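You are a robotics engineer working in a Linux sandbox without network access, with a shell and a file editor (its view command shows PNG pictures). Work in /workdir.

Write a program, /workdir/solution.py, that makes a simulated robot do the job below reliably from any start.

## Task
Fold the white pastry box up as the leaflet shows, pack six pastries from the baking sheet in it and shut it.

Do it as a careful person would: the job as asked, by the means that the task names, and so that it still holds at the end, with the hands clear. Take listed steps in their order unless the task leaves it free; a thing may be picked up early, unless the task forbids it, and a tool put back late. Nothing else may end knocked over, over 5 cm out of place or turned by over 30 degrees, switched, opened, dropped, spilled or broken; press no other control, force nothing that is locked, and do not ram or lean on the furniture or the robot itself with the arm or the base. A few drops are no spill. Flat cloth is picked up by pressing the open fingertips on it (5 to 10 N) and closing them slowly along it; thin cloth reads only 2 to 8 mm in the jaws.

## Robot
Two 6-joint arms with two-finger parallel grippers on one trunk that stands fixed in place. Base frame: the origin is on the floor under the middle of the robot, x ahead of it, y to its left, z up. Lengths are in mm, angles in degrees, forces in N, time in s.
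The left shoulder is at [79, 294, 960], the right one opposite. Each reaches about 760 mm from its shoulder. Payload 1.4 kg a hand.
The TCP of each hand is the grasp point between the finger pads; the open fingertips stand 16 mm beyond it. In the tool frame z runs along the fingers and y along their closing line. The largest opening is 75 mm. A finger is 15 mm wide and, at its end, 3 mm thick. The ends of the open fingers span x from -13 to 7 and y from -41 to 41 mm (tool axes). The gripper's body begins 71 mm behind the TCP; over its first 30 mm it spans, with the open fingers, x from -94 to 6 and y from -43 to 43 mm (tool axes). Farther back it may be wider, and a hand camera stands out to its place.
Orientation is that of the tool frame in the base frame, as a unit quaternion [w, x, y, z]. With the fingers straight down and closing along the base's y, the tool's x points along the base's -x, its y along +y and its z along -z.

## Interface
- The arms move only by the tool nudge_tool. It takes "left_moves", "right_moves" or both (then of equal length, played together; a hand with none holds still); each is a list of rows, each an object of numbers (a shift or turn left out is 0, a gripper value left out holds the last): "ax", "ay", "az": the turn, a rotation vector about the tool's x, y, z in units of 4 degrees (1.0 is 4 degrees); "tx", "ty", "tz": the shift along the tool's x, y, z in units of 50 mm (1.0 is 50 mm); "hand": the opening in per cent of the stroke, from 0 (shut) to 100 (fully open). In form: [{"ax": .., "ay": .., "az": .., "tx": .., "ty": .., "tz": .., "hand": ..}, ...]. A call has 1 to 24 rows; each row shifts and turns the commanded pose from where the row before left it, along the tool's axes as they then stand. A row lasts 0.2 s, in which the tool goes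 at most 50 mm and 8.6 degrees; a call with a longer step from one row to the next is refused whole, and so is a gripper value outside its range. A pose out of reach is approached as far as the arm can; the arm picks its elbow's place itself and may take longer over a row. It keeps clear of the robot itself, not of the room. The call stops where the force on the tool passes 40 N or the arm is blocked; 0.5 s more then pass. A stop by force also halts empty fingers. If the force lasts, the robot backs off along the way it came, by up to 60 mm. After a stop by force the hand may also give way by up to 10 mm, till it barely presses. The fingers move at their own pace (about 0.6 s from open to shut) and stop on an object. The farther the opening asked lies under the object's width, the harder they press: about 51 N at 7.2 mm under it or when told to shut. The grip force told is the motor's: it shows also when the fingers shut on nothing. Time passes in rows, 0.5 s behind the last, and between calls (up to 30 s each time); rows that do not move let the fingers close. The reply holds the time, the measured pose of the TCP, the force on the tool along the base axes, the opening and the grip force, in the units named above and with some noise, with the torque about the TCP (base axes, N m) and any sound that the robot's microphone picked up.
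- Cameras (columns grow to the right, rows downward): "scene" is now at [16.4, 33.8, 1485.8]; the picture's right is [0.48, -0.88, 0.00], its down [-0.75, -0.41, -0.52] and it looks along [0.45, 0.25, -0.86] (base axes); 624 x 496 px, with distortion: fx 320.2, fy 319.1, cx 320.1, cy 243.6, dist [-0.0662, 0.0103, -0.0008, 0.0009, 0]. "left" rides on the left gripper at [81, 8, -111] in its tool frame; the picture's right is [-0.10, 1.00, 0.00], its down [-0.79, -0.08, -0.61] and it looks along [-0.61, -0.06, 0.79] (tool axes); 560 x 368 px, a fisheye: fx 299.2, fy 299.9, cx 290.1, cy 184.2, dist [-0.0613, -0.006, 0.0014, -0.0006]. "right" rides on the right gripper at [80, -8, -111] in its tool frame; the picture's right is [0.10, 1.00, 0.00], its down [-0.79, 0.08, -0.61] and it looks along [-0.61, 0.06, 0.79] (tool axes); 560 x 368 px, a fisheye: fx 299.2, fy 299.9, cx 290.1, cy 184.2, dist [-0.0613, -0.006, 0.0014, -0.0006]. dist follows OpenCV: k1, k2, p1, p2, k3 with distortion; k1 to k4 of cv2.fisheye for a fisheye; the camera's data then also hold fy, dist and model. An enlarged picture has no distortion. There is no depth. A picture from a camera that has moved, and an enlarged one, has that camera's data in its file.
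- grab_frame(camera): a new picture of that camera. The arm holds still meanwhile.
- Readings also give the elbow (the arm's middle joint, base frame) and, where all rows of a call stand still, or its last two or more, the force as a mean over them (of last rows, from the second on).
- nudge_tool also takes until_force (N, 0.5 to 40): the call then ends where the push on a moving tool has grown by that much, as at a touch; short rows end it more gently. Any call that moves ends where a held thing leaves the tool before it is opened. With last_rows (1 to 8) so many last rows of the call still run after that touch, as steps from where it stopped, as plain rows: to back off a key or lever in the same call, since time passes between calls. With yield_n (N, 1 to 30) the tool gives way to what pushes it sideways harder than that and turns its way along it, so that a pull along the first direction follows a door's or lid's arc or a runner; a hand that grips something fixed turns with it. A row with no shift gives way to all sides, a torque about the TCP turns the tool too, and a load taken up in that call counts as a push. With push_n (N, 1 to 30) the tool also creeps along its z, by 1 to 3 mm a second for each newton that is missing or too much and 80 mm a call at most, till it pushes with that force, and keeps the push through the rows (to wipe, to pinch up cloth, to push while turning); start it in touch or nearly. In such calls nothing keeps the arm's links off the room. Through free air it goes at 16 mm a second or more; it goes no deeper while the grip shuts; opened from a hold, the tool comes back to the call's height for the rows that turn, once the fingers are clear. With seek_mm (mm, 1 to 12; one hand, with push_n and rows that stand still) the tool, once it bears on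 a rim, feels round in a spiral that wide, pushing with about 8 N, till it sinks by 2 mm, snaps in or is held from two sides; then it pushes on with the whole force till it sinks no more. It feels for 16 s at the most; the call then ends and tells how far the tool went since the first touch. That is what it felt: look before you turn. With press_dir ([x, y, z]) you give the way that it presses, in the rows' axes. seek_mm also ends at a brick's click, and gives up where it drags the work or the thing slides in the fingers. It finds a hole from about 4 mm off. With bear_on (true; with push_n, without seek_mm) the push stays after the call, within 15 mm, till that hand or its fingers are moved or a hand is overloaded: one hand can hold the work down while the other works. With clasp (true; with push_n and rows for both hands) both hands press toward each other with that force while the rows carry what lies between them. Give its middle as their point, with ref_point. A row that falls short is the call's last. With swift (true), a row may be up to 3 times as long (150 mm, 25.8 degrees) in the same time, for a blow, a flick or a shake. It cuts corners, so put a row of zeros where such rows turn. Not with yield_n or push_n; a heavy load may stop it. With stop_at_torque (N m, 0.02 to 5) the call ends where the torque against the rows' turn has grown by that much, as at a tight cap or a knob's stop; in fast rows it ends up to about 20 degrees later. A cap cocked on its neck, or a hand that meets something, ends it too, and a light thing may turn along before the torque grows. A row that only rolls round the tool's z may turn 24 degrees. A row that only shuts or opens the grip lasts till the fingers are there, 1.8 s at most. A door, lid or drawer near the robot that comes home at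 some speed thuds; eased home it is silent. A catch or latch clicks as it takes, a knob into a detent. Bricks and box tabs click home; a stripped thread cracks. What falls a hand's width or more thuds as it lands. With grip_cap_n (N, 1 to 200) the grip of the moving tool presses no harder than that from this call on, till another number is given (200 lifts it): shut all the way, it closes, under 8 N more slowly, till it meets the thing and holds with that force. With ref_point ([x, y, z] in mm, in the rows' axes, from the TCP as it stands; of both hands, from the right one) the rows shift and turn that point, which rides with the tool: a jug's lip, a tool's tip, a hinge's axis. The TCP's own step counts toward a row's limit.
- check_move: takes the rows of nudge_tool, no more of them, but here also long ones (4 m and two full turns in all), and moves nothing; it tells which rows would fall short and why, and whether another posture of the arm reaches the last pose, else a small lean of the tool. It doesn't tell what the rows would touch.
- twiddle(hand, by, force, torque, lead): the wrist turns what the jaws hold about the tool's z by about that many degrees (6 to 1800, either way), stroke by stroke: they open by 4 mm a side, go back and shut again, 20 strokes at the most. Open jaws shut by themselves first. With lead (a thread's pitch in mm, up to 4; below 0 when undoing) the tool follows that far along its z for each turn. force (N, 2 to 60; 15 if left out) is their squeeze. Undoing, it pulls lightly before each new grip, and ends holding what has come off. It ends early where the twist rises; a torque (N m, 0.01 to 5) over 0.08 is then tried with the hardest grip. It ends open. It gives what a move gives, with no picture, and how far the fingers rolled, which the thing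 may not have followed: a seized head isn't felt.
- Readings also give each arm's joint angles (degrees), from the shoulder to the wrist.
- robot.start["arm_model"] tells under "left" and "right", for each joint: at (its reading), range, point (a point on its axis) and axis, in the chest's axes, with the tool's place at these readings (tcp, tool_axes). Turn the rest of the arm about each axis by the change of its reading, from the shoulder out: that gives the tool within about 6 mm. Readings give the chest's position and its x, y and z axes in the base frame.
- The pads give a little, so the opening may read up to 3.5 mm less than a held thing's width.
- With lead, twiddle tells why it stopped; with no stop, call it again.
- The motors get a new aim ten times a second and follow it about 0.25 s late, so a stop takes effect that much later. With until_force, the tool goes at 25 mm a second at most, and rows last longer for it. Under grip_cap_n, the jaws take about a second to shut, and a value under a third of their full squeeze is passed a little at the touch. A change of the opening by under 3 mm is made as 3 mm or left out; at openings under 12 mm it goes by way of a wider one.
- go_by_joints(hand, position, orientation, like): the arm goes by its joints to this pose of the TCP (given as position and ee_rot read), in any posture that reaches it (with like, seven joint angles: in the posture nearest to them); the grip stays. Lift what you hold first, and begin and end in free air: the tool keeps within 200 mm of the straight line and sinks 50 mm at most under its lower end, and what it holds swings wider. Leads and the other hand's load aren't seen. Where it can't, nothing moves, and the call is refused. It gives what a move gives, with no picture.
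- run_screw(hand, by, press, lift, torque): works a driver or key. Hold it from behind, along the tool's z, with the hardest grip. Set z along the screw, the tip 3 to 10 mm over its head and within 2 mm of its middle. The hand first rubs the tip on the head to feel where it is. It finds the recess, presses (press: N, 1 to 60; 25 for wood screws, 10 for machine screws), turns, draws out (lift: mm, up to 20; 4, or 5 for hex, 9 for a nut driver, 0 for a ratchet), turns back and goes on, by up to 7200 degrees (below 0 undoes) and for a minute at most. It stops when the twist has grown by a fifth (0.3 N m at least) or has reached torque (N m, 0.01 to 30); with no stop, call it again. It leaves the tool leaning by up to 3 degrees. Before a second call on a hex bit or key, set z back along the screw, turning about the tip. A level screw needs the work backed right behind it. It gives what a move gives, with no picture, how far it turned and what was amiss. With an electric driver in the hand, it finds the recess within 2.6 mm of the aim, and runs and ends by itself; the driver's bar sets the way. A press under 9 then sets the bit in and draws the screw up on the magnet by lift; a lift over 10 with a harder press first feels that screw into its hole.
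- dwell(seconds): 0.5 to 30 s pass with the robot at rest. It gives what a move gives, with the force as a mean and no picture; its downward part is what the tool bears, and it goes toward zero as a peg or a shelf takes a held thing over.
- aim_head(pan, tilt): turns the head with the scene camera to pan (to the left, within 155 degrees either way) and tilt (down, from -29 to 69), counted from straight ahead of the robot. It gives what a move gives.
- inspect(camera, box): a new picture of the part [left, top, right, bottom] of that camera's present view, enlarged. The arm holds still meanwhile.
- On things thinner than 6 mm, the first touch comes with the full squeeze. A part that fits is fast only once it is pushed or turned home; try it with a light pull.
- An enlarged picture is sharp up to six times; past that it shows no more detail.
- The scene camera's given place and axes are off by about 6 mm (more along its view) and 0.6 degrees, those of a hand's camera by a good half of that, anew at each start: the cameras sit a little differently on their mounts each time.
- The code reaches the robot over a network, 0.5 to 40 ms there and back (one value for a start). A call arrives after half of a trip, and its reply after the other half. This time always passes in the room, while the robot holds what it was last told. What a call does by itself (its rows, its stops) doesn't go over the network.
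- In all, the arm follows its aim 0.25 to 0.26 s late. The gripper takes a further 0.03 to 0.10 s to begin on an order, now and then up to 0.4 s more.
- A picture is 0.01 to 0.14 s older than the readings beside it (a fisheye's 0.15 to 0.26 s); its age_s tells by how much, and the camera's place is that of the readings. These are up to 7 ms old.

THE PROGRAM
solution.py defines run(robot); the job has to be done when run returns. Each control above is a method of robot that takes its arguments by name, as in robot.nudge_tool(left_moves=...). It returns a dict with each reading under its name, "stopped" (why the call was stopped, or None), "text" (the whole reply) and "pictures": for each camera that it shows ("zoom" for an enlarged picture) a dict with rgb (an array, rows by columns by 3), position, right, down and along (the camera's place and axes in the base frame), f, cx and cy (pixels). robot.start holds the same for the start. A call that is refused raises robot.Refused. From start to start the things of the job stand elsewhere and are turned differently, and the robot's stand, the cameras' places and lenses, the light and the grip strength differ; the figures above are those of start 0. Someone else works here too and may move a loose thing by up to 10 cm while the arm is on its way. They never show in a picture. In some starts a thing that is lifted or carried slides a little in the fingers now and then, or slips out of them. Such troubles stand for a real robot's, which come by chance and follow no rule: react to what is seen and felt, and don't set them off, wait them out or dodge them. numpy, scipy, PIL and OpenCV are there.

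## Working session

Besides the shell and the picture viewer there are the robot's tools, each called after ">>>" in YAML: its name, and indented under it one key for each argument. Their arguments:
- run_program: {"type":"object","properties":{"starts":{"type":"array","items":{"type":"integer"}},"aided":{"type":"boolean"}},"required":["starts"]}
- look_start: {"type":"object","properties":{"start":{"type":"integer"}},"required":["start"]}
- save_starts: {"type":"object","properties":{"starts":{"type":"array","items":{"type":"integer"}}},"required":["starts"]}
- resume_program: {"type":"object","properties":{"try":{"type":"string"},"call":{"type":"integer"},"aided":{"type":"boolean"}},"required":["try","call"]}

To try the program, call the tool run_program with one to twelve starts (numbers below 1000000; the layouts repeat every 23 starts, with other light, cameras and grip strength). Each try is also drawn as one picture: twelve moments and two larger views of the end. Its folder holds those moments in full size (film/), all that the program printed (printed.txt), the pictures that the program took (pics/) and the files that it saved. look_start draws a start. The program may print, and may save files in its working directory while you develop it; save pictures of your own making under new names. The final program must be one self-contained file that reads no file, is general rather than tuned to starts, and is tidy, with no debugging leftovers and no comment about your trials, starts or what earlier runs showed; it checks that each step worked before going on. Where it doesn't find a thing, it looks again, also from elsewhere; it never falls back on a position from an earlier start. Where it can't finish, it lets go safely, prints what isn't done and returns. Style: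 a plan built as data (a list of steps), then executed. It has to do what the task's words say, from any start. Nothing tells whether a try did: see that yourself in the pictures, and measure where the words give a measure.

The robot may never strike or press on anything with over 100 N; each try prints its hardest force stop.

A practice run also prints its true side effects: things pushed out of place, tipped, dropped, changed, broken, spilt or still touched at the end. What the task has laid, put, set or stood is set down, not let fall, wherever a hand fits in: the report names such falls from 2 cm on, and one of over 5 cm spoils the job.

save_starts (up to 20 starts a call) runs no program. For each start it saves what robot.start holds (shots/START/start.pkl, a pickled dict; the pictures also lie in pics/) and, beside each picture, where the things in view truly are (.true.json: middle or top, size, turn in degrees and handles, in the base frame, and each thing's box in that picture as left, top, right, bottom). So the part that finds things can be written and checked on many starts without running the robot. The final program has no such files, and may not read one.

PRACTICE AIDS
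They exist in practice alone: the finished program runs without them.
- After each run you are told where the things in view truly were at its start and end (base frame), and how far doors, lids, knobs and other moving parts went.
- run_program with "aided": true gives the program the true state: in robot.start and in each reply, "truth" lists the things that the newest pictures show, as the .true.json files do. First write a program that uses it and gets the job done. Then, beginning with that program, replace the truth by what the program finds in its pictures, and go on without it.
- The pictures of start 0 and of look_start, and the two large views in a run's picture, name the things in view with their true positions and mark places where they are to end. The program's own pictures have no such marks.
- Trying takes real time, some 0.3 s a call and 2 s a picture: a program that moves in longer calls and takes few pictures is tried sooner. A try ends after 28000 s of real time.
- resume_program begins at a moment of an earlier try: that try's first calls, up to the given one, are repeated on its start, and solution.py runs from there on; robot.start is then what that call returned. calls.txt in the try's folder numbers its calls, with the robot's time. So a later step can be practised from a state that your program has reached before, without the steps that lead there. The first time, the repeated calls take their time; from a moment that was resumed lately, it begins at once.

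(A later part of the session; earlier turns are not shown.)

```bash
cd /workdir; cat src/c_box.py; sed -n 1,330p src/f_hands.py
```

```text
# ---------------------------------------------------------------- the blank

CARD = 2.8
ROLLED = {"front wall": 89, "wall top": 80, "inner wall": 100}      # the folds with the tabs in their slots
FRONT_EARS = ("left front ear", "right front ear")


@dataclass
class Panel:
    parent: str
    hinge: np.ndarray       # a point of the crease in the flat blank
    outward: np.ndarray     # from the crease into this panel
    outline: np.ndarray


def blank_panels():
    def mirrored(points):
        return [(-u, v) for u, v in points[::-1]]

    def add(name, parent, hinge, outward, outline):
        panels[name] = Panel(parent, vec(*hinge, CARD / 2), vec(*outward, 0), np.array(outline, float))

    def middle(name, parent, hinge, way, half):
        add(name, parent, (0, hinge), (0, way), half + mirrored(half))

    def pair(name, parent, hinge, outward, outline):
        add("right " + name, parent.format("right"), hinge, outward, outline)
        add("left " + name, parent.format("left"), (-hinge[0], hinge[1]), (-outward[0], outward[1]), mirrored(outline))

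    panels = {}
    middle("base", None, 0, 0, [(101.5, -76.7), (101.5, 76.7)])
    pair("side", "base", (101.5, 0), (1, 0), [(101.5, -73.3), (144.6, -73.3), (144.6, 73.3), (101.5, 73.3)])
    pair("front ear", "{} side", (124, -73.3), (0, -1),
         [(105.3, -73.3), (105.3, -128.5), (133.5, -128.5), (143, -109), (143, -73.3)])
    pair("back ear", "{} side", (124, 73.3), (0, 1), [(105.3, 73.3), (143, 73.3), (143, 104), (133, 123.6), (105.3, 123.6)])
    middle("front wall", "base", -76.7, -1, [(103, -119.7), (103, -76.7)])
    middle("wall top", "front wall", -119.7, -1, [(99.2, -126.6), (99.2, -119.7)])
    middle("inner wall", "wall top", -126.6, -1,
           [(38, -166.8), (40, -169.7), (71, -169.7), (73, -166.8), (96.3, -166.8), (99, -126.6)])
    middle("back wall", "base", 76.7, 1, [(101.7, 76.7), (101.7, 119.9)])
    middle("lid", "back wall", 119.9, 1, [(97.4, 119.9), (97.4, 263)])
    pair("lid wing", "lid", (97.3, 191), (1, 0),
         [(97.3, 126.3), (104, 129), (112, 135.5), (120, 144), (126.5, 153.5), (132.5, 164.5), (132.5, 243), (97.3, 256)])
    middle("lid flap", "lid", 263, 1, [(93, 263), (81, 298)])
    return panels


PANELS = blank_panels()
SLOTS = [np.array([(u - 18.5, -72.3), (u - 18.5, -67.4), (u + 18.5, -67.4), (u + 18.5, -72.3)]) for u in (-56.4, 56.4)]


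def edge_samples(outline, step):
    """Points along a polygon's sides, with their normals to the right of the way round."""
    points, normals = [], []
    for a, b in zip(outline, np.roll(outline, -1, axis=0)):
        length = np.linalg.norm(b - a)
        count = max(1, int(length / step)) if length >= 6 else 0
        for share in (np.arange(count) + 0.5) / max(count, 1):
            points.append(a + (b - a) * (1.5 + share * (length - 3)) / length)
            normals.append(vec(b[1] - a[1], a[0] - b[0]) / length)
    return np.reshape(points, (-1, 2)), np.reshape(normals, (-1, 2))


def within(outline, points):
    """Which of the points lie inside the polygon."""
    inside = np.zeros(points.shape[:-1], bool)
    x, y = points[..., 0], points[..., 1]
    for (ax, ay), (bx, by) in zip(outline, np.roll(outline, -1, axis=0)):
        if ay != by:
            inside ^= ((ay > y) != (by > y)) & (x < ax + (y - ay) * (bx - ax) / (by - ay))
    return inside


def lifted(points, height):
    return np.column_stack([points, np.full(len(points), height)])


def blank_edges(step=5.0):
    """Samples of the blank's cuts and creases: their panel's number, place, outward normal and whether the card is cut there."""
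    parts = []
    for number, outline in [*enumerate(panel.outline for panel in PANELS.values()), *((0, slot) for slot in SLOTS)]:
        points, normals = edge_samples(outline, step)
        joined = np.array([within(panel.outline, points + normals) for panel in PANELS.values()])
        cut = ~joined.any(0) | any(outline is slot for slot in SLOTS)
        once = cut | joined[:number].any(0)
        parts.append([part[once] for part in (np.full(len(points), number), lifted(points, 0.0), lifted(normals, 0.0), cut)])
    return [np.concatenate(column) for column in zip(*parts)]


def half_planes(outline, count=12):
    """The panel's convex hull as that many rows (a, b, c), with a u + b v + c <= 0 inside."""
    return np.resize(ConvexHull(outline).equations, (count, 3))


NAMES = list(PANELS)
EDGE_PANEL, EDGE_POINT, EDGE_NORMAL, EDGE_CUT = blank_edges()
BOUNDS = np.array([half_planes(panel.outline) for panel in PANELS.values()])


def family(name):
    """The panel and all that hang on it."""
    return [name] + [member for other, panel in PANELS.items() if panel.parent == name for member in family(other)]


def face_points(name, step=7.0):
    outline = PANELS[name].outline
    grid = np.stack(np.meshgrid(*map(np.arange, outline.min(0) + 1, outline.max(0), (step, step))), -1).reshape(-1, 2)
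    return lifted(np.vstack([grid[within(outline, grid)], edge_samples(outline, step)[0]]), CARD / 2)


FACES = {name: face_points(name) for name in PANELS}


@dataclass
class Crease:
    """A crease in the base frame; a panel at 0 degrees lies `out` from it and at 90 degrees `up`."""
    origin: np.ndarray
    out: np.ndarray
    up: np.ndarray

    @property
    def axis(self):
        return cross(self.out, self.up)

    def way(self, angle):
        return np.cos(np.radians(angle)) * self.out + np.sin(np.radians(angle)) * self.up

    def point(self, angle, radius):
        return self.origin + radius * self.way(angle)

    def slid(self, along):
        return replace(self, origin=self.origin + along * self.axis)


@dataclass
class Box:
    """Where the box lies and how far each crease is folded."""
    x: float
    y: float
    yaw: float
    folds: dict = field(default_factory=dict)

    @property
    def axes(self):
        return turn(Z * self.yaw)

    def at(self, u, v=None, w=0.0):
        """A point of the box frame in the base frame."""
        local = u if v is None else vec(u, v, w)
        return local @ self.axes.T + vec(self.x, self.y, TABLE)

    def local(self, points):
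        return (points - vec(self.x, self.y, TABLE)) @ self.axes

    def toward(self, other, share):
        return replace(self, x=self.x + (other.x - self.x) * share, y=self.y + (other.y - self.y) * share,
                       yaw=self.yaw + wrap(other.yaw - self.yaw) * share)

    def moved(self, change):
        return replace(self, x=self.x + change[0], y=self.y + change[1], yaw=wrap(self.yaw + change[2]))

    def apart(self, other):
        """About how far the rim of the base moves from this pose to the other."""
        return np.hypot(other.x - self.x, other.y - self.y) + 2.5 * abs(wrap(other.yaw - self.yaw))

    def folded(self, changes):
        return replace(self, folds={**self.folds, **changes})

    def placement(self, name):
        """The turn and shift that take a panel from the flat blank to its place in the base frame."""
        panel = PANELS[name]
        if panel.parent is None:
            return self.axes, vec(self.x, self.y, TABLE)
        axes, shift = self.placement(panel.parent)
        if not self.fold(name):
            return axes, shift
        fold = turn(cross(panel.outward, Z) * self.fold(name))
        return axes @ fold, shift + axes @ (panel.hinge - fold @ panel.hinge)

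    def placements(self):
        return map(np.array, zip(*map(self.placement, PANELS)))

    def crease(self, name):
        panel = PANELS[name]
        axes, shift = self.placement(panel.parent)
        return Crease(axes @ panel.hinge + shift, axes @ panel.outward, axes @ Z)

    def fold(self, name):
        return self.folds.get(name, 0.0)

    def rolled(self):
        return sum(map(self.fold, ROLLED)) > 245

    def on(self, name, points):
        """Points of a panel, given in the flat blank, in the base frame."""
        axes, shift = self.placement(name)
        return np.asarray(points, float) @ axes.T + shift

    def cloud(self, *left_out):
        """Points all over the panels that stand off the table."""
        points = np.vstack([self.on(name, FACES[name]) for name in PANELS if name not in left_out])
        return points[points[:, 2] > TABLE + 12]


# ---------------------------------------------------------------- moves of the hands

WALL_HEIGHT, FLAP_LENGTH = 43.1, 35.1
SIDES = ("left side", "right side")
PRISED = 22                 # from this angle on the fingers get round a side
UPRIGHT = 89
PASTRY_GRIP = 3
RAISING = [(28, 3, 28), (44, 7, 28), (60, 10, 28), (76, 11, 28), (88, 14, 32)]      # back wall, lid, and the pushing finger's tilt
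SWINGING = [(90, 28, 38), (90, 43, 44), (90, 57, 46)]


def finger(side, gap):
    return TIP + Y * side * gap / 2


def above(aim, height=HOVER):
    return aim.idle().shifted(Z * max(height - aim.point[2], 0))


def arc(first, last, step):
    return np.linspace(first, last, 2 + int(abs(last - first) / step))


@dataclass
class Grasp:
    """Where and how the fingers pinch a panel."""
    name: str
    length: float
    side: int
    along: float = 0.0
    slant: float = 0.0
    depth: float = 14.0

    def aim(self, box, fold, push=0.0, moment=0.0):
        crease = box.crease(self.name).slid(self.along)
        inward = crease.axis * np.sin(np.radians(self.slant)) - crease.way(fold) * np.cos(np.radians(self.slant))
        return Aim(crease.point(fold, self.length), frame(inward, self.side * crease.way(fold + 90)), 0,
                   TIP - Z * self.depth, -Z * push, crease.axis * moment)

    def entry(self, box, fold):
        """The open fingers astride the edge of the panel as it now stands."""
        angle, crease = box.fold(self.name), box.crease(self.name).slid(self.along)
        aside = self.depth * np.tan(np.radians(fold - angle))
        point = crease.point(angle, self.length) + crease.way(fold + 90) * aside / 2
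        return replace(self.aim(box, fold), point=point, gap=22 + abs(aside))


class Hands:
    """What the hands do with the box; `seen` is its state at the last look, `box` its state as expected since."""

    def __init__(self, body, eyes):
        self.body, self.eyes = body, eyes
        self.left, self.right = body.arms
        self.box = self.seen = None
        self.doubts = {}            # the range of each fold that may have changed since the last look
        self.pastries = []
        self.kept = 0.585           # the share of a long bend that a crease keeps

    def look(self):
        self.body.park(*self.body.arms)
        self.box = self.seen = self.eyes.find(self.seen, self.box, self.doubts)
        self.doubts, self.pastries = {}, self.eyes.pastries()
        self.body.things = self.box.cloud()

    def check_unmoved(self):
        if self.eyes.glance(self.box, self.doubts) is None:
            raise Failed("the box has been moved")

    def doubt(self, name, low, high):
        self.doubts = {**self.doubts, name: (low, high)}

    def expect(self, changes):
        self.box = self.box.folded(changes)
        self.body.things = self.box.cloud()

    def approach(self, goals):
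        self.body.travel(goals)
        self.check_unmoved()

    def let_go(self):
        """Take all force off, open the hands that hold something, and draw them back and up."""
        for arm in self.body.arms:
            if arm.here().clearance(self.box.cloud()) < 60 or arm.pose()[0][2] < HOVER:
                loose = replace(arm.here(), gap=min(arm.gap + 24, STROKE) if arm.gap > 1 else 0)
                with suppress(Failed):
                    self.body.insist(arm, loose.shifted(Z), rest=3, grip_cap_n=25)
                with suppress(Failed):
                    self.body.insist(arm, loose.back(45), pace=12)
                with suppress(Failed):
                    self.body.insist(arm, arm.over(arm.aim, arm.aim.point[2] + 70), pace=15)

    def press(self, arm, aim):
        """Come down gently on the aim's point and take up its force."""
        self.body.go(arm, aim.idle().shifted(Z * 9))
        self.body.go(arm, aim.idle(), aim, pace=6)

    def unpress(self, arm):
        """Take the force off where the hand now is, then lift it."""
        self.body.insist(arm, replace(arm.aim.idle(), point=arm.pose(arm.aim.at)[0] + Z * 2), pace=15)
        self.body.go(arm, arm.over(arm.aim, TABLE + 70))

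    def hold(self, arm, spots, others, force=9, leans=(30, 40, 50)):
        """Press the box on the table with the shut fingers, clear of the other hand's aims."""
        def aims(option):
            lean, swing, roll, spot = option
            point = self.box.at(*spot, CARD)
            away = turn(Z * swing) @ unit((point - arm.points[0]) * vec(1, 1, 0))
            axes = frame(away * np.sin(np.radians(lean)) - Z * np.cos(np.radians(lean)), cross(Z, away)) @ turn(Z * roll)
            corners = TIP + np.array([(x, y, 0) for x in (-5, 6) for y in (-2.5, 2.5)])
            aim = Aim(point, axes, 0, corners[np.argmin(corners @ axes[2])], -Z * force)
            return [above(aim, TABLE + 70), aim]

        option = arm.best(product(leans, (0, 25, -25, 70, -70), (0, 180, 90, -90), spots), aims, others, self.box.cloud())
        over, aim = aims(option)
        self.approach({arm: over})
        self.press(arm, aim)
        log('  hold', option, arm.miss(), 'F', arm.push())  #D

    def pinch(self, entry, held, grip=25):
        """Go in along the fingers and shut them on the card."""
        arm = self.left
        self.body.go(arm, entry.back(30), entry, pace=20)
        self.body.go(arm, replace(entry, gap=0), rest=1, grip_cap_n=grip)
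        self.body.go(arm, replace(held, gap=0), rest=2, pace=8)
        log('  pinch', arm.gap, arm.miss(), arm.push())  #D
        if not self.body.grips(arm, 1.2, 6):
            raise Failed("the fingers missed the card")

    def release(self, aim, gap=40, back=45):
        self.body.go(self.left, aim)
        self.body.go(self.left, *[replace(aim, gap=gap)] * 3, aim.back(back, gap=gap))

    def take(self, names, length, folds, then, depth=14.0, things=None):
        """Pinch one of the panels by its edge, at one of the angles, so that the aims of then(grasp) are in reach."""
        box, width = self.box, 42 if length == WALL_HEIGHT else 25

        def aims(option):
            grasp, fold = option
            entry = grasp.entry(box, fold)
            return [entry.back(30), entry, grasp.aim(box, fold)] + then(grasp)

        options = [(Grasp(name, length, side, along, slant, depth), fold)
                   for fold, slant, along, name, side in product(folds, (0, 20, -20, 35, -35), (0, width, -width), names, (1, -1))
                   if -12 < fold - box.fold(name) < 38]
        grasp, fold = option = self.left.best(options, aims, things=things)
        log('  take', option)  #D
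        over, entry, held = aims(option)[:3]
        self.approach({self.left: self.left.over(over, TABLE + 75)})
        self.doubt(grasp.name, box.fold(grasp.name) - 12, max(box.fold(grasp.name) + 12, 75))
        self.pinch(entry, held)
        self.expect({grasp.name: fold})
        return grasp

    def swing(self, grasp, to, push=3, moment=0.0):
        """Fold the pinched panel to that angle."""
        self.body.go(self.left, *[grasp.aim(self.box, fold, push, moment) for fold in arc(self.box.fold(grasp.name), to, 15)[1:]], pace=20)
        self.expect({grasp.name: to})

    def drag_toward(self, goal, force=10):
        """Press the fingertips on the flat blank and slide it toward that place, which does not turn it."""
        arm, before = self.left, self.box
        goal = replace(before, x=goal.x, y=goal.y)
        friction = 0.4 * force * unit(goal.at(0, 0) - before.at(0, 0))

        def aims(option):
            lean, swing, spot = option
            first = Aim(before.at(*spot, CARD), downward(arm.bearing(before.at(*spot)) + swing, lean), 0, TIP + X * 6, -Z * force)
            last = replace(first, point=goal.at(*spot, CARD), force=first.force + friction)
            return [above(first, TABLE + 60), first, replace(first, force=last.force), last, above(last, TABLE + 60)]

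        spots = [(0, 0), (0, 60), (0, -60), (55, 0), (-55, 0), (0, 170)]
        over, first, *path, _ = aims(arm.best(product((10, 20, 32), (0, 35, -35), spots), aims, things=before.cloud()))
        self.approach({arm: over})
        self.press(arm, first)
        self.box = goal
        self.body.go(arm, *path, pace=18, rest=2)
        log('    dragged', arm.miss(), arm.push())  #D
        self.unpress(arm)

    def carry_toward(self, goal):
        """Slide the box by a side toward that pose, as far as one grasp allows."""
        route, before = self.eyes.room.route(self.box, goal), self.box
        walls = [name for name in SIDES if before.fold(name) >= PRISED]
        folds = (UPRIGHT,) if max(map(before.fold, walls)) > 60 else (35, 45, 55, 65, 75)
        for share, carried in product((1, 0.7, 0.45, 0.25), (UPRIGHT, 70) if len(folds) > 1 else folds):
            poses = route[:int(np.ceil(share * len(route)))]
            with suppress(OutOfReach):
                grasp = self.take(walls, WALL_HEIGHT, folds, lambda grasp: [grasp.aim(pose, carried) for pose in [before] + poses]
                                  + [grasp.aim(poses[-1], carried).back(45)], things=before.cloud(*SIDES))
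                break
        else:
            raise OutOfReach("the left hand cannot slide the box")
        self.swing(grasp, carried, 1)
        self.body.go(self.left, *[grasp.aim(pose, carried) for pose in poses], pace=20)
        self.box = poses[-1]
        self.expect({grasp.name: max(before.fold(grasp.name), 0.52 * carried)})
        self.release(grasp.aim(self.box, carried))

    def lever(self, name, force=17):
        """Prise a side up by its edge while the other fingertip holds the card down behind its crease."""
        arm, angle = self.left, self.box.fold(name)
        flat = angle < 5
        back = 8.5 if flat else min(40, STROKE - 7 - WALL_HEIGHT * np.cos(np.radians(angle)))
        crease = self.box.crease(name)
        anchor = crease.origin - back * crease.out + Z * (CARD / 2)

        def reach(fold):
            edge = crease.point(fold, WALL_HEIGHT) - anchor
            return np.hypot(edge @ crease.out, edge[2]), np.arctan2(edge[2], edge @ crease.out)

        span, rise = reach(angle)
        height = span * np.sin(rise + (np.arcsin(CARD / span) if flat else 0))
        stroke = [(np.degrees(rise - np.arcsin(height / span)), np.sqrt(span ** 2 - height ** 2))
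                  for span, rise in map(reach, np.arange(angle, 91, 5))]
        stroke = [(lean, gap) for lean, gap in stroke if lean <= (34 if flat else 40)]
        (first, opening), (last, _) = stroke[0], stroke[-1]
        wide = min(STROKE, opening + 9)

        def aim(option, lean, gap, spread, push, pull=0.0):
            along, side = option
            axes = turn(crease.axis * lean) @ frame(-Z, side * crease.out)
            return Aim(anchor + Z + along * crease.axis, axes, gap, finger(-side, spread), -push * (Z + pull * crease.out))

        toward = -np.sign(crease.axis @ (crease.origin - arm.points[0]))
        options = [(toward * along, side) for along in (25, 0, -25, 50, -50) for side in (1, -1)
                   if lookup(self.eyes.room.free, crease.slid(toward * along).point(0, WALL_HEIGHT + 10)) > 12
                   and lookup(self.eyes.room.inside, anchor + toward * along * crease.axis) > 25]
        option = arm.best(options, lambda option: [aim(option, lean, wide, wide, force) for lean in (first - 1, last)],
                          things=self.box.cloud(*family(name)))
        self.approach({arm: above(aim(option, first - 1, wide, wide, 0), TABLE + 70)})
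        self.doubt(name, angle - 5, angle + 35)
        self.press(arm, aim(option, first - 1, wide, wide, force))
        self.body.insist(arm, aim(option, first, opening - 9, opening, force, 0.25), rest=2, grip_cap_n=15 if flat else 9)
        log('  lever', option, angle, 'gap', arm.gap, 'exp', opening, arm.miss())  #D
        tight = np.clip(opening - arm.gap, -3, 6) + (6 if flat else 2.5)
        self.body.go(arm, *[aim(option, lean, gap - tight, gap, force, 0.25) for lean, gap in stroke[1::2] + stroke[-1:]], pace=20)
        self.body.wait(2)
        self.body.insist(arm, aim(option, last, STROKE, STROKE, 0.6 * force), pace=15)
        self.body.go(arm, aim(option, last, STROKE, STROKE, 0), pace=15, rest=1)
        self.expect({name: angle + 15})

    def bend_side(self, name, to):
        """Bend a side well past upright and keep it there a while, so that it springs back less far."""
        rest, ears = self.kept * to, family(name)[1:]
        for most in (to, to - 4, to - 8, to - 14):
            with suppress(OutOfReach):
                grasp = self.take([name], WALL_HEIGHT, (UPRIGHT, 75, 65, 55, 45, 35),
                                  lambda grasp: [grasp.aim(self.box, most, 8), grasp.aim(self.box, rest)], things=self.box.cloud(*family(name)))
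                break
        else:
            raise OutOfReach(f"the left hand cannot bend the {name}")
        self.doubt(name, 15, 115)
        for ear in ears:
            self.doubt(ear, -30, 15)
        self.swing(grasp, 115, 4)
        self.swing(grasp, most, 7)
        log('    bent', to, most, self.left.miss(), turn_of(self.left.pose()[1] @ self.left.aim.axes.T))  #D
        self.body.wait(10 + min(2 * (to - most), 20))
        self.swing(grasp, rest + 2, 2)
        self.expect(dict.fromkeys(ears, -10))
        self.release(grasp.aim(self.box, rest + 2))

    def bend_ear(self, name, to):
        """Pinch an ear from above and roll the hand about its crease, while the other hand holds the blank."""
        arm, angle, rest = self.left, max(self.box.fold(name), self.box.fold(name) / 4), self.kept * to + 3
        upright = self.box.folded({PANELS[name].parent: UPRIGHT})
        spot = (143 if "right" in name else -143, 104 if "back" in name else -105, CARD / 2)

        def aim(side, fold, gap=0):
            box = upright.folded({name: fold})
            return Aim(box.on(name, spot), frame(-Z, side * box.crease(name).way(fold + 90)), gap, TIP - vec(7, 0, 11))

        def roll(side, first, last):
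            return [aim(side, fold) for fold in arc(first, last, 14)]

        side = arm.best([1, -1], lambda way: [aim(way, angle).back(35)] + roll(way, angle, to)[::2] + [aim(way, to)])
        entry = replace(aim(side, angle, 26), point=self.box.on(name, spot))
        path = arm.swing_to(entry.back(35), self.body.things) + roll(side, angle, to)
        self.hold(self.right, [(u, v) for v in (-140, -155) for u in (0, -45, 45, -80, 80)], path)
        self.body.travel({arm: entry.back(35)})
        self.doubt(name, self.box.fold(name) - 10, 120)
        self.doubt(PANELS[name].parent, 78, 100)
        self.pinch(entry, aim(side, angle))
        self.body.go(arm, *roll(side, angle, to), pace=20)
        log('    bent', to, arm.miss(), turn_of(arm.pose()[1] @ arm.aim.axes.T))  #D
        self.body.wait(10)
        self.body.go(arm, *roll(side, to, rest), pace=20)
        self.release(aim(side, rest), 24, 35)
        self.expect({name: rest - 3})
        self.body.park(arm)
        self.unpress(self.right)

    def tip_up(self, name, to, seconds, push=7):
        """Hold the box by a side and tip it onto its flat front or back wall, so that the table folds that wall."""
        arm, box, crease = self.left, self.box, self.box.crease(name)

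        def grasp(option):
            slant, wall = option
            way = np.sign(box.crease(wall).axis @ crease.out)
            side = 1 if Grasp(wall, WALL_HEIGHT, 1).aim(box, UPRIGHT).axes[:, 0] @ crease.out < 0 else -1
            return Grasp(wall, WALL_HEIGHT, side, way * 20.7, way * slant, 25)

        def tipped(option, angle, force=push):
            return grasp(option).aim(box, UPRIGHT).turned(crease.origin, -crease.axis * angle, force=-Z * force)

        def aims(option):
            entry = replace(grasp(option).entry(box, UPRIGHT), gap=26)
            return [entry.back(40), entry, tipped(option, 0, 0)] + [tipped(option, angle) for angle in np.linspace(0, to, 7)]

        option = arm.best(product((38, 42, 34), SIDES[:1]), aims)
        over, entry, held, *path = aims(option)
        log('  tip', option)  #D
        self.approach({arm: above(over, TABLE + 90)})
        self.body.go(arm, over)
        self.doubt(name, box.fold(name) - 5, 0.8 * to)
        self.doubt(option[1], 78, 100)
        self.pinch(entry, held, grip=200)
        self.body.go(arm, *path, pace=14)
        self.body.wait(seconds)
        down = ((0.82, 5), (0.66, 3), (0.44, 0), (0.22, 0), (0, 0))
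        self.body.go(arm, *[tipped(option, share * to, force) for share, force in down], pace=14)
        self.release(held, 30, 40)
        self.expect({name: 0.56 * to if seconds > 5 else 0.36 * to})

    def roll_over(self):
        """Push the inner wall over with one fingertip, squeeze it against the front wall and press its tabs home."""
        arm, box = self.right, self.box
        crease, now = box.crease("front wall"), [box.fold(name) for name in ROLLED]
```

```bash
cd /workdir; sed -n 330,606p src/f_hands.py; cat src/g_plan.py
```

```text
        crease, now = box.crease("front wall"), [box.fold(name) for name in ROLLED]
        stages = [(75, 3, 2, 15, 1.5), (88, 10, 8, 15, 3.5), (89, 25, 13, 17, 5), (90, 44, 13, 20, 6), (90, 62, 15, 23, 7.5),
                  (90, 80, 18, 23, 10), (90, 92, 26, 20, 12), (90, 94, 42, 16, 11), (90, 92, 62, 8, 6), (90, 90, 90, 0, 2)]
        stages = [(*now, 15, 0)] + [(*np.maximum(stage[:3], now), *stage[3:]) for stage in stages]

        def aim(option, front, top, inner, tilt, force):
            lean, u, side = option
            folded = box.folded(dict(zip(ROLLED, (front, top, inner))))
            point, way = folded.on("inner wall", (u, -153, 0)), crease.way(front + top + inner + 90)
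            axes = turn(-crease.axis * tilt) @ turn(box.axes[:, 1] * lean) @ frame(-Z, -side * crease.out)
            gap = 62 if top < 85 else (CARD / 2 + (crease.origin - point) @ crease.out) / np.cos(np.radians(tilt)) + 8 * (inner < 30)
            return Aim(point, axes, gap, finger(side, gap) + X * (6 if axes[2, 0] < 0 else -5), force * (way if top < 70 else -Z))

        def aims(option):
            path = [aim(option, *stage) for stage in stages]
            near = path[0].shifted(36 * crease.out - 3 * Z)
            return [near.shifted(Z * 50), near] + path + [replace(path[-1], force=-Z * 20)]

        option = arm.best(product((-20, -30, -40), (0, -25, -55), (1, -1)), lambda option: aims(option)[::-1],
                          things=box.cloud(*ROLLED, *FRONT_EARS))
        log('  roll', option)  #D
        path = aims(option)[:-1]
        self.hold(self.left, [(u, 35) for u in (0, 30, -30)], path, 18, (12, 20))
        self.body.travel({arm: path[0]})
        self.doubts = {**self.doubts, "front wall": (40, 100), "wall top": (-3, 105), "inner wall": (-3, 115)}
        drift, gain = self.body.guide(arm, path[1], np.zeros(3), np.eye(3)), 1.0
        self.body.go(arm, path[2].shifted(drift), pace=12, grip_cap_n=25)
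        log('    near', drift, arm.miss() @ box.axes)  #D
        for aim in path[3:]:
            self.body.insist(arm, aim.shifted(drift, force=aim.force * gain), pace=8)
            log('    gain', gain, 'miss', arm.miss() @ box.axes, 'F', arm.push() @ box.axes, 'gap', arm.gap, aim.gap, spy(self, 'fw wt iw'))  #D
            if aim.gap == 62:
                gain = np.clip(0.5 * gain + 0.5 * (arm.push() @ unit(aim.force)) / np.linalg.norm(aim.force), 0.6, 1.8)
        self.body.insist(arm, replace(arm.aim, gap=0), rest=3, grip_cap_n=200)
        log('    squeezed', arm.gap, spy(self, 'fw wt iw'))  #D
        pressing = replace(arm.here(), force=-Z * 20)
        for grip in (25, 14, 10):
            self.body.insist(arm, pressing, rest=3, grip_cap_n=grip, pace=12)
            log('    pressed', grip, arm.gap, arm.miss(), spy(self, 'fw wt iw'))  #D
            if "click" in self.body.reply["text"]:
                break
        self.body.insist(arm, pressing.idle(), pace=12)
        self.body.go(arm, *[replace(pressing.idle(), gap=30)] * 3, pressing.idle().back(60, gap=30))
        self.expect(ROLLED)
        self.body.park(arm)
        self.unpress(self.left)

    def bend_flap(self, name, to, moment):
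        """Pinch a flap of the raised lid, rock the box back till the lid lies on the table and bend the flap well over."""
        arm, box, rest = self.left, self.box, self.kept * to
        crease, raised = box.crease("back wall"), box.fold("back wall")
        flat = box.folded({"back wall": 0, "lid": 0})
        tray = crease.origin + (box.cloud(*family("back wall")) - crease.origin) @ turn(crease.axis * raised)
        folds = [fold for fold in (25, 36) if fold > box.fold(name) - 5] or [box.fold(name)]

        def rocked(grasp, share, first, last, push=0):
            shape = flat.folded({"back wall": raised * (1 - share), "lid": box.fold("lid") * (1 - share)})
            return grasp.aim(shape, first + (last - first) * share, push * share, moment * push * share / 6)

        def aims(grasp):
            return [grasp.aim(flat, fold, 8, moment) for fold in (60, min(to, 105), to - 7)] + [
                rocked(grasp, 0.5, rest, rest), grasp.aim(box, rest), replace(grasp.aim(box, rest), gap=36).back(40)]

        grasp = self.take([name], FLAP_LENGTH, folds, aims, 12, np.vstack([tray, flat.cloud(name, "lid")]))
        start, shares = self.box.fold(name), arc(0, raised, 10)[1:] / raised
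        self.doubt(name, box.fold(name) - 10, rest + 25)
        self.doubt("back wall", raised - 15, raised + 8)
        self.body.go(arm, *[rocked(grasp, share, start, 70, 6) for share in shares], pace=20, grip_cap_n=200)
        self.box = flat.folded({name: 70})
        self.swing(grasp, to, 8, moment)
        log('    bent', to, arm.miss() @ box.axes, arm.push() @ box.axes)  #D
        self.body.wait(10)
        self.swing(grasp, rest + 3, 2)
        self.body.go(arm, *[rocked(grasp, 1 - share, rest, rest + 3) for share in shares], pace=20)
        self.box = box
        self.expect({name: rest})
        self.release(grasp.aim(self.box, rest), 36, 40)

    def move_pastry(self, source, target):
        """Take the pastry at one place and set it down at the other, with either hand."""
        others = [place for place in self.pastries if np.linalg.norm(place - source) > 1]
        rim = np.array([PASTRY_RADIUS * vec(np.cos(a), np.sin(a), 0) + Z * z for a in np.arange(12) * np.pi / 6 for z in (0, 9)])
        things = np.vstack([self.box.cloud()] + [place + rim for place in others])

        def aim(arm, point, lean, swing, gap):
            """The fingers close across the way they lean, their lower corners just over the pastry's foot."""
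            axes = downward(arm.bearing(point) + swing, lean)
            at = vec(-1, 0, 10)
            corner = (TIP + X * 6 - at) @ axes[2]
            return Aim(point + Z * (3.5 - PASTRY_HEIGHT / 2 - corner), axes, gap, at)

        def picking(arm, point, lean, swing):
            down = aim(arm, point, lean, swing, 68)
            return [down.back(60), down, down.shifted(Z * 47)]

        def placing(arm, lean, swing):
            down = aim(arm, target + Z * 2, lean, swing, 50)
            return [down.shifted(Z * 46), down, down.back(55)]

        def ways(arm, lean):
            swings = (0, 20, -20, 40, -40, 65, -65)
            return (arm.best(swings, lambda swing: picking(arm, source, lean, swing), things=things),
                    arm.best(swings, lambda swing: placing(arm, lean, swing), things=things))

        choices = []
        for lean, arm in product((15, 24, 32, 40), (self.right, self.left)):
            trial = copy(arm)
            with suppress(OutOfReach):
                choices.append((ways(trial, lean), trial.tightest, arm, lean))
                if trial.tightest > 8:
                    break
        if not choices:
            raise OutOfReach("no hand reaches both the pastry and its place in the box")
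        (swing, turned), margin, arm, lean = max(choices, key=lambda choice: choice[1])
        arm.tightest = margin
        log('  pastry', arm.name, lean, swing, turned, margin, source, self.box.local(target))  #D
        self.approach({arm: picking(arm, source, lean, swing)[0]})
        self.body.go(arm, arm.aim, rest=1)
        source = self.eyes.pastry_near(arm, source)
        _, down, up = picking(arm, source, lean, swing)
        drift = self.body.guide(arm, down.back(28), np.zeros(3), np.eye(3), 1, 20)
        drift = self.body.guide(arm, down, drift, np.eye(3))
        log('    at', source, arm.miss() - drift * 0, drift)  #D
        self.body.go(arm, down.shifted(drift, gap=0), rest=14, grip_cap_n=PASTRY_GRIP)
        log('    grip', arm.gap, self.body.reply[arm.name + '_gripper_force'])  #D
        if not self.body.grips(arm, 25, 52):
            raise Failed("the fingers missed the pastry")
        self.body.go(arm, up.shifted(drift, gap=0), pace=15)
        over, down, away = (replace(aim, gap=0) for aim in placing(arm, lean, turned))
        self.body.travel({arm: over})
        try:
            self.check_unmoved()
        except Failed:
            self.body.travel({arm: replace(up, gap=0)})
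            self.body.go(arm, up.shifted(-Z * 44, gap=0), pace=12)
            raise
        drift = self.body.guide(arm, over, np.zeros(3), np.eye(3))
        self.body.go(arm, down.shifted(drift), pace=10)
        gap = min(arm.gap + 11, 56)
        log('    set', arm.gap, arm.miss() + drift, arm.push())  #D
        self.body.go(arm, down.shifted(drift, gap=gap), rest=3)
        self.body.go(arm, away.shifted(drift, gap=gap), pace=15)

    def lid_tool(self, tilt, lean):
        """Tool axes that close across the lid's crease, the fingers pointing back by tilt and to the left by lean."""
        crease = self.box.crease("back wall")
        return turn(crease.axis * tilt) @ turn(crease.out * lean) @ frame(-Z, crease.out)

    def lifting(self, wall, lid, tilt):
        """One fingertip behind the flap keeps the back wall and the lid at these angles."""
        crease, flap = self.box.crease("back wall"), self.box.fold("lid flap") + 2
        shape = self.box.folded({"back wall": wall, "lid": lid, "lid flap": flap})
        point, normal = shape.on("lid flap", (70, 278, 0)), shape.crease("lid flap").way(flap + 90)
        lever = cross(crease.axis, point - shape.crease("lid" if wall > 80 else "back wall").origin) @ normal
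        return Aim(point, self.lid_tool(-tilt, min(0, 1.2 * (tilt - 38))), 0, TIP - Y * 2, normal * 160 / lever)

    def behind(self, wall, lid):
        """The fingertip a little way off the flap."""
        touch = self.lifting(wall, lid, 28)
        return touch.idle().shifted(-18 * unit(touch.force))

    def raise_lid(self, *further):
        """Swing the back wall upright by the lid's flap while the other hand holds the front wall; returns the hand's allowance."""
        left, right, box = self.left, self.right, self.box
        back, now = box.axes[:, 1], (box.fold("back wall"), box.fold("lid"))
        stages = [(wall, max(lid, now[1]), tilt) for wall, lid, tilt in RAISING if wall > min(now[0] + 4, 87)]

        def clamp(option):
            aim = Aim(box.at(option[1], -73.3, 28), self.lid_tool(0, option[0]), 26)
            return [aim.back(45), aim]

        over, held = clamp(right.best(product((-35, -25, -45), (-60, -40, -78)), clamp, things=box.on("left side", FACES["left side"])))
        near = left.best([self.behind(*now)], lambda near: [near] + [self.lifting(*stage) for stage in (*stages, *further)])
        self.approach({right: above(over, TABLE + 100), left: left.over(near.shifted(back * 10), near.point[2] + 45)})
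        self.doubts = {**self.doubts, "back wall": (now[0] - 5, 98), "lid": (now[1] - 5, 100), "lid flap": (box.fold("lid flap") - 15, 100)}
        self.body.go(right, over, held, pace=20)
        self.body.go(right, replace(held, gap=0), rest=1, grip_cap_n=40)
        self.body.go(right, replace(held, gap=0, force=-4 * Z), pace=10)
        drift = self.body.guide(left, near, np.zeros(3), np.array([back, Z]), pace=20)
        for stage in stages:
            drift = self.body.guide(left, self.lifting(*stage), drift, np.array([back, Z]), 1)
            log('    raised', vec(*stage), left.miss() @ box.axes, spy(self, 'bw l lf'))  #D
        return drift

    def unclamp(self):
        loose = replace(self.right.aim.idle(), gap=26)
        away = loose.back(20).shifted(Z * 12)
        self.body.go(self.right, loose, loose, loose, away, away.shifted(Z * 20 - self.box.axes[:, 1] * 90))

    def stand_back_wall(self):
        """Keep the back wall upright a while, then let it sink back as far as it will."""
        drift = self.raise_lid()
        self.body.wait(10)
        rest = self.behind(38, 6)
        self.body.go(self.left, *[self.lifting(*stage).shifted(drift) for stage in RAISING[-2:0:-1]], rest, pace=14)
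        self.body.go(self.left, self.left.over(rest.shifted(self.box.axes[:, 1] * 10), rest.point[2] + 60))
        self.unclamp()
        self.expect({"back wall": 46, "lid": 11})

    def swing_lid(self):
        """Bring the lid over the box, and leave it held there by the left fingertip."""
        drift, plane = self.raise_lid(*SWINGING), np.array([self.box.axes[:, 1], Z])
        self.unclamp()
        for stage in SWINGING:
            drift = self.body.guide(self.left, self.lifting(*stage), drift, plane, 1 + 2 * (stage == SWINGING[-1]))
            log('    raised', vec(*stage), self.left.miss() @ self.box.axes, spy(self, 'bw l lf'))  #D
        self.expect({"back wall": 90, "lid": SWINGING[-1][1]})

    def tuck(self):
        """Take the lid over with one fingertip and push its flap in with the other, while the left hand backs the box."""
        left, right, box = self.left, self.right, self.box
        hinge, back = box.crease("lid"), box.axes[:, 1]
        bending = [(63, 44, 38, 0), (66, 42, 27, 0), (66, 29, 27, 0.4), (66, 19, 27, 1), (66, 9, 27, 2.6),
                   (67, -7, 27, 7.5), (73, -6, 25, 8), (79, -5, 24, 8)]

        def astride(option, lid, ahead, depth, push=0.0, down=1.2):
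            """The front fingertip is that far ahead of the lid's edge and under its face; the rear one lies on the lid."""
            lean, u = option
            point = box.folded({"lid": lid}).on("lid", (u, 263 + ahead, depth))
            axes = self.lid_tool(np.degrees(np.arcsin(depth / STROKE)) + lid - 90, lean)
            weight = down * hinge.way(lid + 90)
            return Aim(point, axes, STROKE, finger(-1, STROKE) + X * 5, weight - push * hinge.way(lid), cross(STROKE * axes[:, 1] / 1000, weight))

        def taking(option, lid, down=0.0):
            return astride(option, lid, 15, 64, 0, down)

        def aims(option):
            return [taking(option, 57).shifted(Z * 25 - back * 25), taking(option, 57), astride(option, 91, 2, -4, 0, 12)] + [
                astride(option, *stage) for stage in bending]

        def backing(tilt, force):
            axes = turn(-hinge.axis * tilt) @ frame(-Z, cross(-Z, back))
            return Aim(box.at(option[1], 78, 33), axes, 50, TIP - X * 4, -force * (back + 0.3 * Z))

        def backs(tilt):
            return [backing(tilt, 0).shifted(Z * 70 + back * 30), backing(tilt, 0).shifted(back * 20), backing(tilt, 16)]

        option = right.best(product((-25, -30, -35, -40), (-50, -40)), aims)
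        stop = left.best([42, 35, 50], backs, aims(option)[1:])
        log('  tuck', option, stop, right.margin(aims(option)))  #D
        lid = self.lid_angle(57)
        self.body.travel({right: aims(option)[0]})
        drift = self.body.guide(right, taking(option, lid - 4), np.zeros(3), np.array([back, Z]))
        self.body.go(right, taking(option, lid + 1).shifted(drift), pace=8)
        self.body.move({right: [taking(option, lid + 1, 1.2).shifted(drift)], left: [left.aim.idle().shifted(Z * 10)]}, pace=6)
        self.body.go(left, left.aim.shifted(Z * 30 + back * 60), pace=20)
        log('    handed', spy(self, 'bw l lf'))  #D
        self.body.travel({left: backs(stop)[0]})
        self.body.go(left, backs(stop)[1], backing(stop, 0.5), pace=15)
        lower = 0.0
        for stage in bending:
            aim, way = astride(option, *stage), hinge.way(stage[0] + 90)
            self.body.persist({right: [aim.shifted(drift - lower * way)], left: [backing(stop, max(0.5, aim.force @ back))]},
                              pace=1.3 if 0.5 < stage[3] < 3 else 8, grip_cap_n=200)
            miss = right.pose(aim.at)[0] + lower * way - aim.point
            drift = drift - 0.7 * (miss - (miss @ hinge.axis) * hinge.axis if stage[3] < 1 else (miss @ way) * way)
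            log('    bend', vec(*stage), 'miss', vec(miss @ hinge.way(stage[0]), miss @ way), 'F', right.push() @ box.axes, spy(self, 'bw l lf'))  #D
            if stage == bending[0]:
                lower = (hinge.origin - right.pose(finger(1, STROKE) + X * 5)[0]) @ hinge.way(self.lid_angle(stage[0]) + 90) - CARD / 2
                lower = np.clip(lower, -4, 7)
                log('    lower', lower)  #D
        drift = drift - lower * way
        self.body.persist({right: [astride(option, 80, 0, 23, 0, 2).shifted(drift)], left: [backing(stop, 0.5)]}, pace=8)
        for stage in ((82, 2, 7, 0, 2), (86, 2, 2, 0, 4), (90, 2, -3, 0, 8)):
            self.body.insist(right, astride(option, *stage).shifted(drift), pace=6)
            log('    home', stage[0], right.push() @ box.axes, spy(self, 'bw l lf'))  #D
        self.body.insist(left, backing(stop, 4), pace=8)
        self.body.wait(10)
        self.body.insist(left, backing(stop, 0), pace=8)
        self.body.go(left, *backs(stop)[1::-1], pace=15)
        self.expect({"back wall": 88, "lid": 94, "lid flap": 85})
        self.unpress(right)

    def lid_angle(self, expected):
        shape = self.box.folded({"back wall": 90, "lid": expected})
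        seen = self.eyes.glance(shape, {"lid": (expected - 12, expected + 12), "lid flap": (45, 85)})
        return expected if seen is None else seen.fold("lid") + seen.fold("back wall") - 90


# ---------------------------------------------------------------- the job

PLACES = [(u, v) for v in (36, -24) for u in (58, 0, -58)]


class Job(Hands):
    """The steps of the job. Each is one attempt, made on the state that the last look gave."""

    def __init__(self, body, eyes):
        super().__init__(body, eyes)
        self.bends = {}             # how far each crease was last bent
        self.calibrated = False

    def find_blank(self):
        self.body.park(*self.body.arms)
        self.box = self.seen = self.eyes.calibrate(self.eyes.survey())
        self.calibrated = True

    def prise_either(self):
        """Prise up the side that is the easier to reach, going on with one that has begun to rise."""
        def ease(name):
            radius = np.linalg.norm((self.box.crease(name).origin - self.left.points[0])[:2])
            return min(self.rehearse(Job.lever, (name,), self.box), 7) + 2 * (self.box.fold(name) > 5) - radius / 200

        self.lever(max(SIDES, key=ease))

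    def overbend(self, name, rest, most):
        """How far to bend the crease for it to come to rest at that angle."""
        if name in self.bends and self.box.fold(name) > 0.45 * self.bends[name]:
            to = self.bends[name] * rest / self.box.fold(name)
        else:
            to = rest / self.kept
        self.bends = {**self.bends, name: min(to, most)}
        return self.bends[name]

    def fold_side(self, name):
        first = next((side for side in SIDES if side in self.bends and self.box.fold(side) > 55), None)
        if first:
            self.kept = np.clip(self.box.fold(first) / self.bends[first], 0.45, 0.75)
        self.bend_side(name, self.overbend(name, UPRIGHT if first else 77, 165))

    def fold_ear(self, name):
        self.bend_ear(name, self.overbend(name, 88, 165))

    def fold_flap(self, name, rest, moment):
        self.bend_flap(name, self.overbend(name, rest, 165), moment)

    def packed(self):
        """The pastries that lie well inside the box."""
        return [place for place in self.pastries if (np.abs(self.box.local(place)[:2] - (0, 8)) < (73, 46)).all()]

    def pack_one(self):
        packed = self.packed()
        loose = [place for place in self.pastries if not any(place is other for other in packed)]
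        if not loose:
            raise Failed("no further pastry is to be seen")
        source = min(loose, key=lambda place: np.linalg.norm(self.box.local(place)))
        spots = [(u + du, v + dv) for u, v in PLACES for du, dv in sorted(product((0, -5, 5, -10, 10), (0, -5, 5)), key=np.linalg.norm)]
        targets = [self.box.at(u, v, CARD + PASTRY_HEIGHT / 2) for u, v in spots]
        target = max(targets, key=lambda spot: min([np.linalg.norm((spot - place)[:2]) for place in packed] + [51]))
        self.move_pastry(source, target)

    def shut(self):
        self.swing_lid()
        self.tuck()

    def rehearse(self, action, arguments, box):
        """The least margin that the action would have with the box at that pose; below 0 where it cannot be done."""
        job = copy(self)
        job.body, job.eyes = Rehearsal(self.body), Foresight(self.eyes.room)
        job.left, job.right = job.body.arms
        job.pastries = [box.at(self.box.local(place)) if np.abs(self.box.local(place)).max() < 100 else place for place in self.pastries]
        job.box = box
        job.expect({})
        try:
            action(job, *arguments)
        except OutOfReach:
            return -1.0
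        return min(arm.tightest for arm in job.body.arms)

    def pose_for(self, step, slack):
        """The pose nearest to the step's station that is clear of the other things and lets the hands do the step."""
        box = self.box
        station = replace(step.station, folds=box.folds, yaw=box.yaw if step.station.yaw is None else step.station.yaw)
        poses = [station.moved(change) for change in product(range(-45, 46, 15), range(-75, 121, 15), step.turns)]
        leeways = self.eyes.room.leeway(box, [(pose.x, pose.y, pose.yaw) for pose in poses])
        ranked = sorted([(station.apart(pose) + 6 * max(22 - leeway, 0), pose) for pose, leeway in zip(poses, leeways) if leeway > -15]
                        + [(station.apart(box) - slack, box)], key=lambda item: item[0])
        tried = []
        for _, pose in ranked:
            if pose is box or all(pose.apart(other) > 28 for _, other in tried if other is not box):
                tried.append((self.rehearse(step.action, step.arguments, pose) + 3 * (pose is box), pose))
                if tried[-1][0] >= step.margin or len(tried) >= 45:
                    break
        margin, pose = max(tried, key=lambda item: item[0])
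        log('  pose', vec(pose.x, pose.y, pose.yaw), 'here' if pose is box else '', 'margin', margin, 'of', len(tried))  #D
        if margin < 2.1:
            raise OutOfReach("there is no place for the box at which the hands can do this")
        return pose

    def attempt(self, step):
        for slides in range(5 if step.station else 0):
            pose = self.pose_for(step, step.slack + 15 * slides)
            if pose is self.box:
                break
            slide = self.carry_toward if max(map(self.box.fold, SIDES)) >= PRISED else self.drag_toward
            slide(pose)
            self.look()
        step.action(self, *step.arguments)


@dataclass
class Step:
    text: str
    done: callable              # tells from the job's last look whether the step is done
    action: callable
    arguments: tuple = ()
    station: Box = None         # about where the box has to lie for it
    slack: float = 35           # how far off the box may be left
    turns: tuple = (0, -8, 8, -16, 16)
    margin: float = 7
    tries: int = 5


def stands(name, least):
    return lambda job: job.box.fold(name) >= least


def plan():
    across, along = Box(400, 290, -92), Box(425, 245, -12)
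    steps = [Step("find the flat blank", lambda job: job.calibrated, Job.find_blank, tries=4),
             Step("prise a side up", lambda job: max(map(job.box.fold, SIDES)) >= PRISED, Job.prise_either, (), Box(440, 280, None), 60,
                  turns=(0,), tries=10)]
    for name in SIDES:
        steps += [Step(f"prise the {name} up", stands(name, PRISED), Job.lever, (name,), across, 60, tries=10)]
    for name in SIDES:
        steps += [Step(f"fold the {name} up", stands(name, 85), Job.fold_side, (name,), across, 45, tries=6)]
    for name in ("right back ear", "right front ear", "left back ear", "left front ear"):
        steps += [Step(f"fold the {name} in", stands(name, 81), Job.fold_ear, (name,), along, 60)]
    return steps + [
        Step("fold the front wall up", stands("front wall", 42), Job.tip_up, ("front wall", 91, 10), Box(420, 300, 0), turns=(0, -6, 6)),
        Step("roll the inner wall in till its tabs click", lambda job: job.box.rolled(), Job.roll_over, (),
             Box(405, 235, 22), 20),
        Step("fold the back wall and the lid up", stands("back wall", 12), Job.tip_up, ("back wall", 48, 1), Box(420, 270, -7), turns=(0, -6, 6)),
        Step("fold the lid's flap in", stands("lid flap", 52), Job.fold_flap, ("lid flap", 59, 0.36), Box(460, 245, 15)),
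        Step("fold the lid's right wing in", stands("right lid wing", 87), Job.fold_flap, ("right lid wing", 92, 0.25), Box(365, 345, -86),
             60, (0, -10, 10, -20, -30)),
        Step("fold the lid's left wing in", stands("left lid wing", 87), Job.fold_flap, ("left lid wing", 92, 0.25), Box(365, 290, -80),
             90, (0, -10, 10, -20, 20)),
        Step("stand the back wall up", stands("back wall", 33), Job.stand_back_wall, (), Box(425, 240, 27), 15),
        Step("pack six pastries", lambda job: len(job.packed()) >= 6, Job.pack_one, (), Box(385, 170, 15), 130, tries=16),
        Step("shut the lid", lambda job: job.box.fold("back wall") + job.box.fold("lid") > 176, Job.shut, (), Box(425, 240, 27), 15,
             margin=4),
    ]


def carry_out(job, step):
    """Look, and try the step till it is seen to be done."""
    seen = True
    for _ in range(step.tries):
        if seen and step.done(job):
            return True
        try:
            if seen:
                job.attempt(step)
        except Failed as reason:
            print(f"{step.text}: {reason}")
            log('FAILED', step.text, reason)  #D
            job.let_go()
        try:
            if job.calibrated:
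                job.look()
            seen = True
        except Failed as reason:
            print(f"{step.text}: {reason}")
            log('BLIND', step.text, reason)  #D
            seen = False
    return seen and step.done(job)


def run(robot):
    body = Body(robot)
    job, steps = Job(body, Eyes(body)), plan()
    for number, step in enumerate(steps):
        if not carry_out(job, step):
            print("Not done: " + "; ".join(later.text for later in steps[number:]))
            return
    print("The box is folded, packed and shut.")
```

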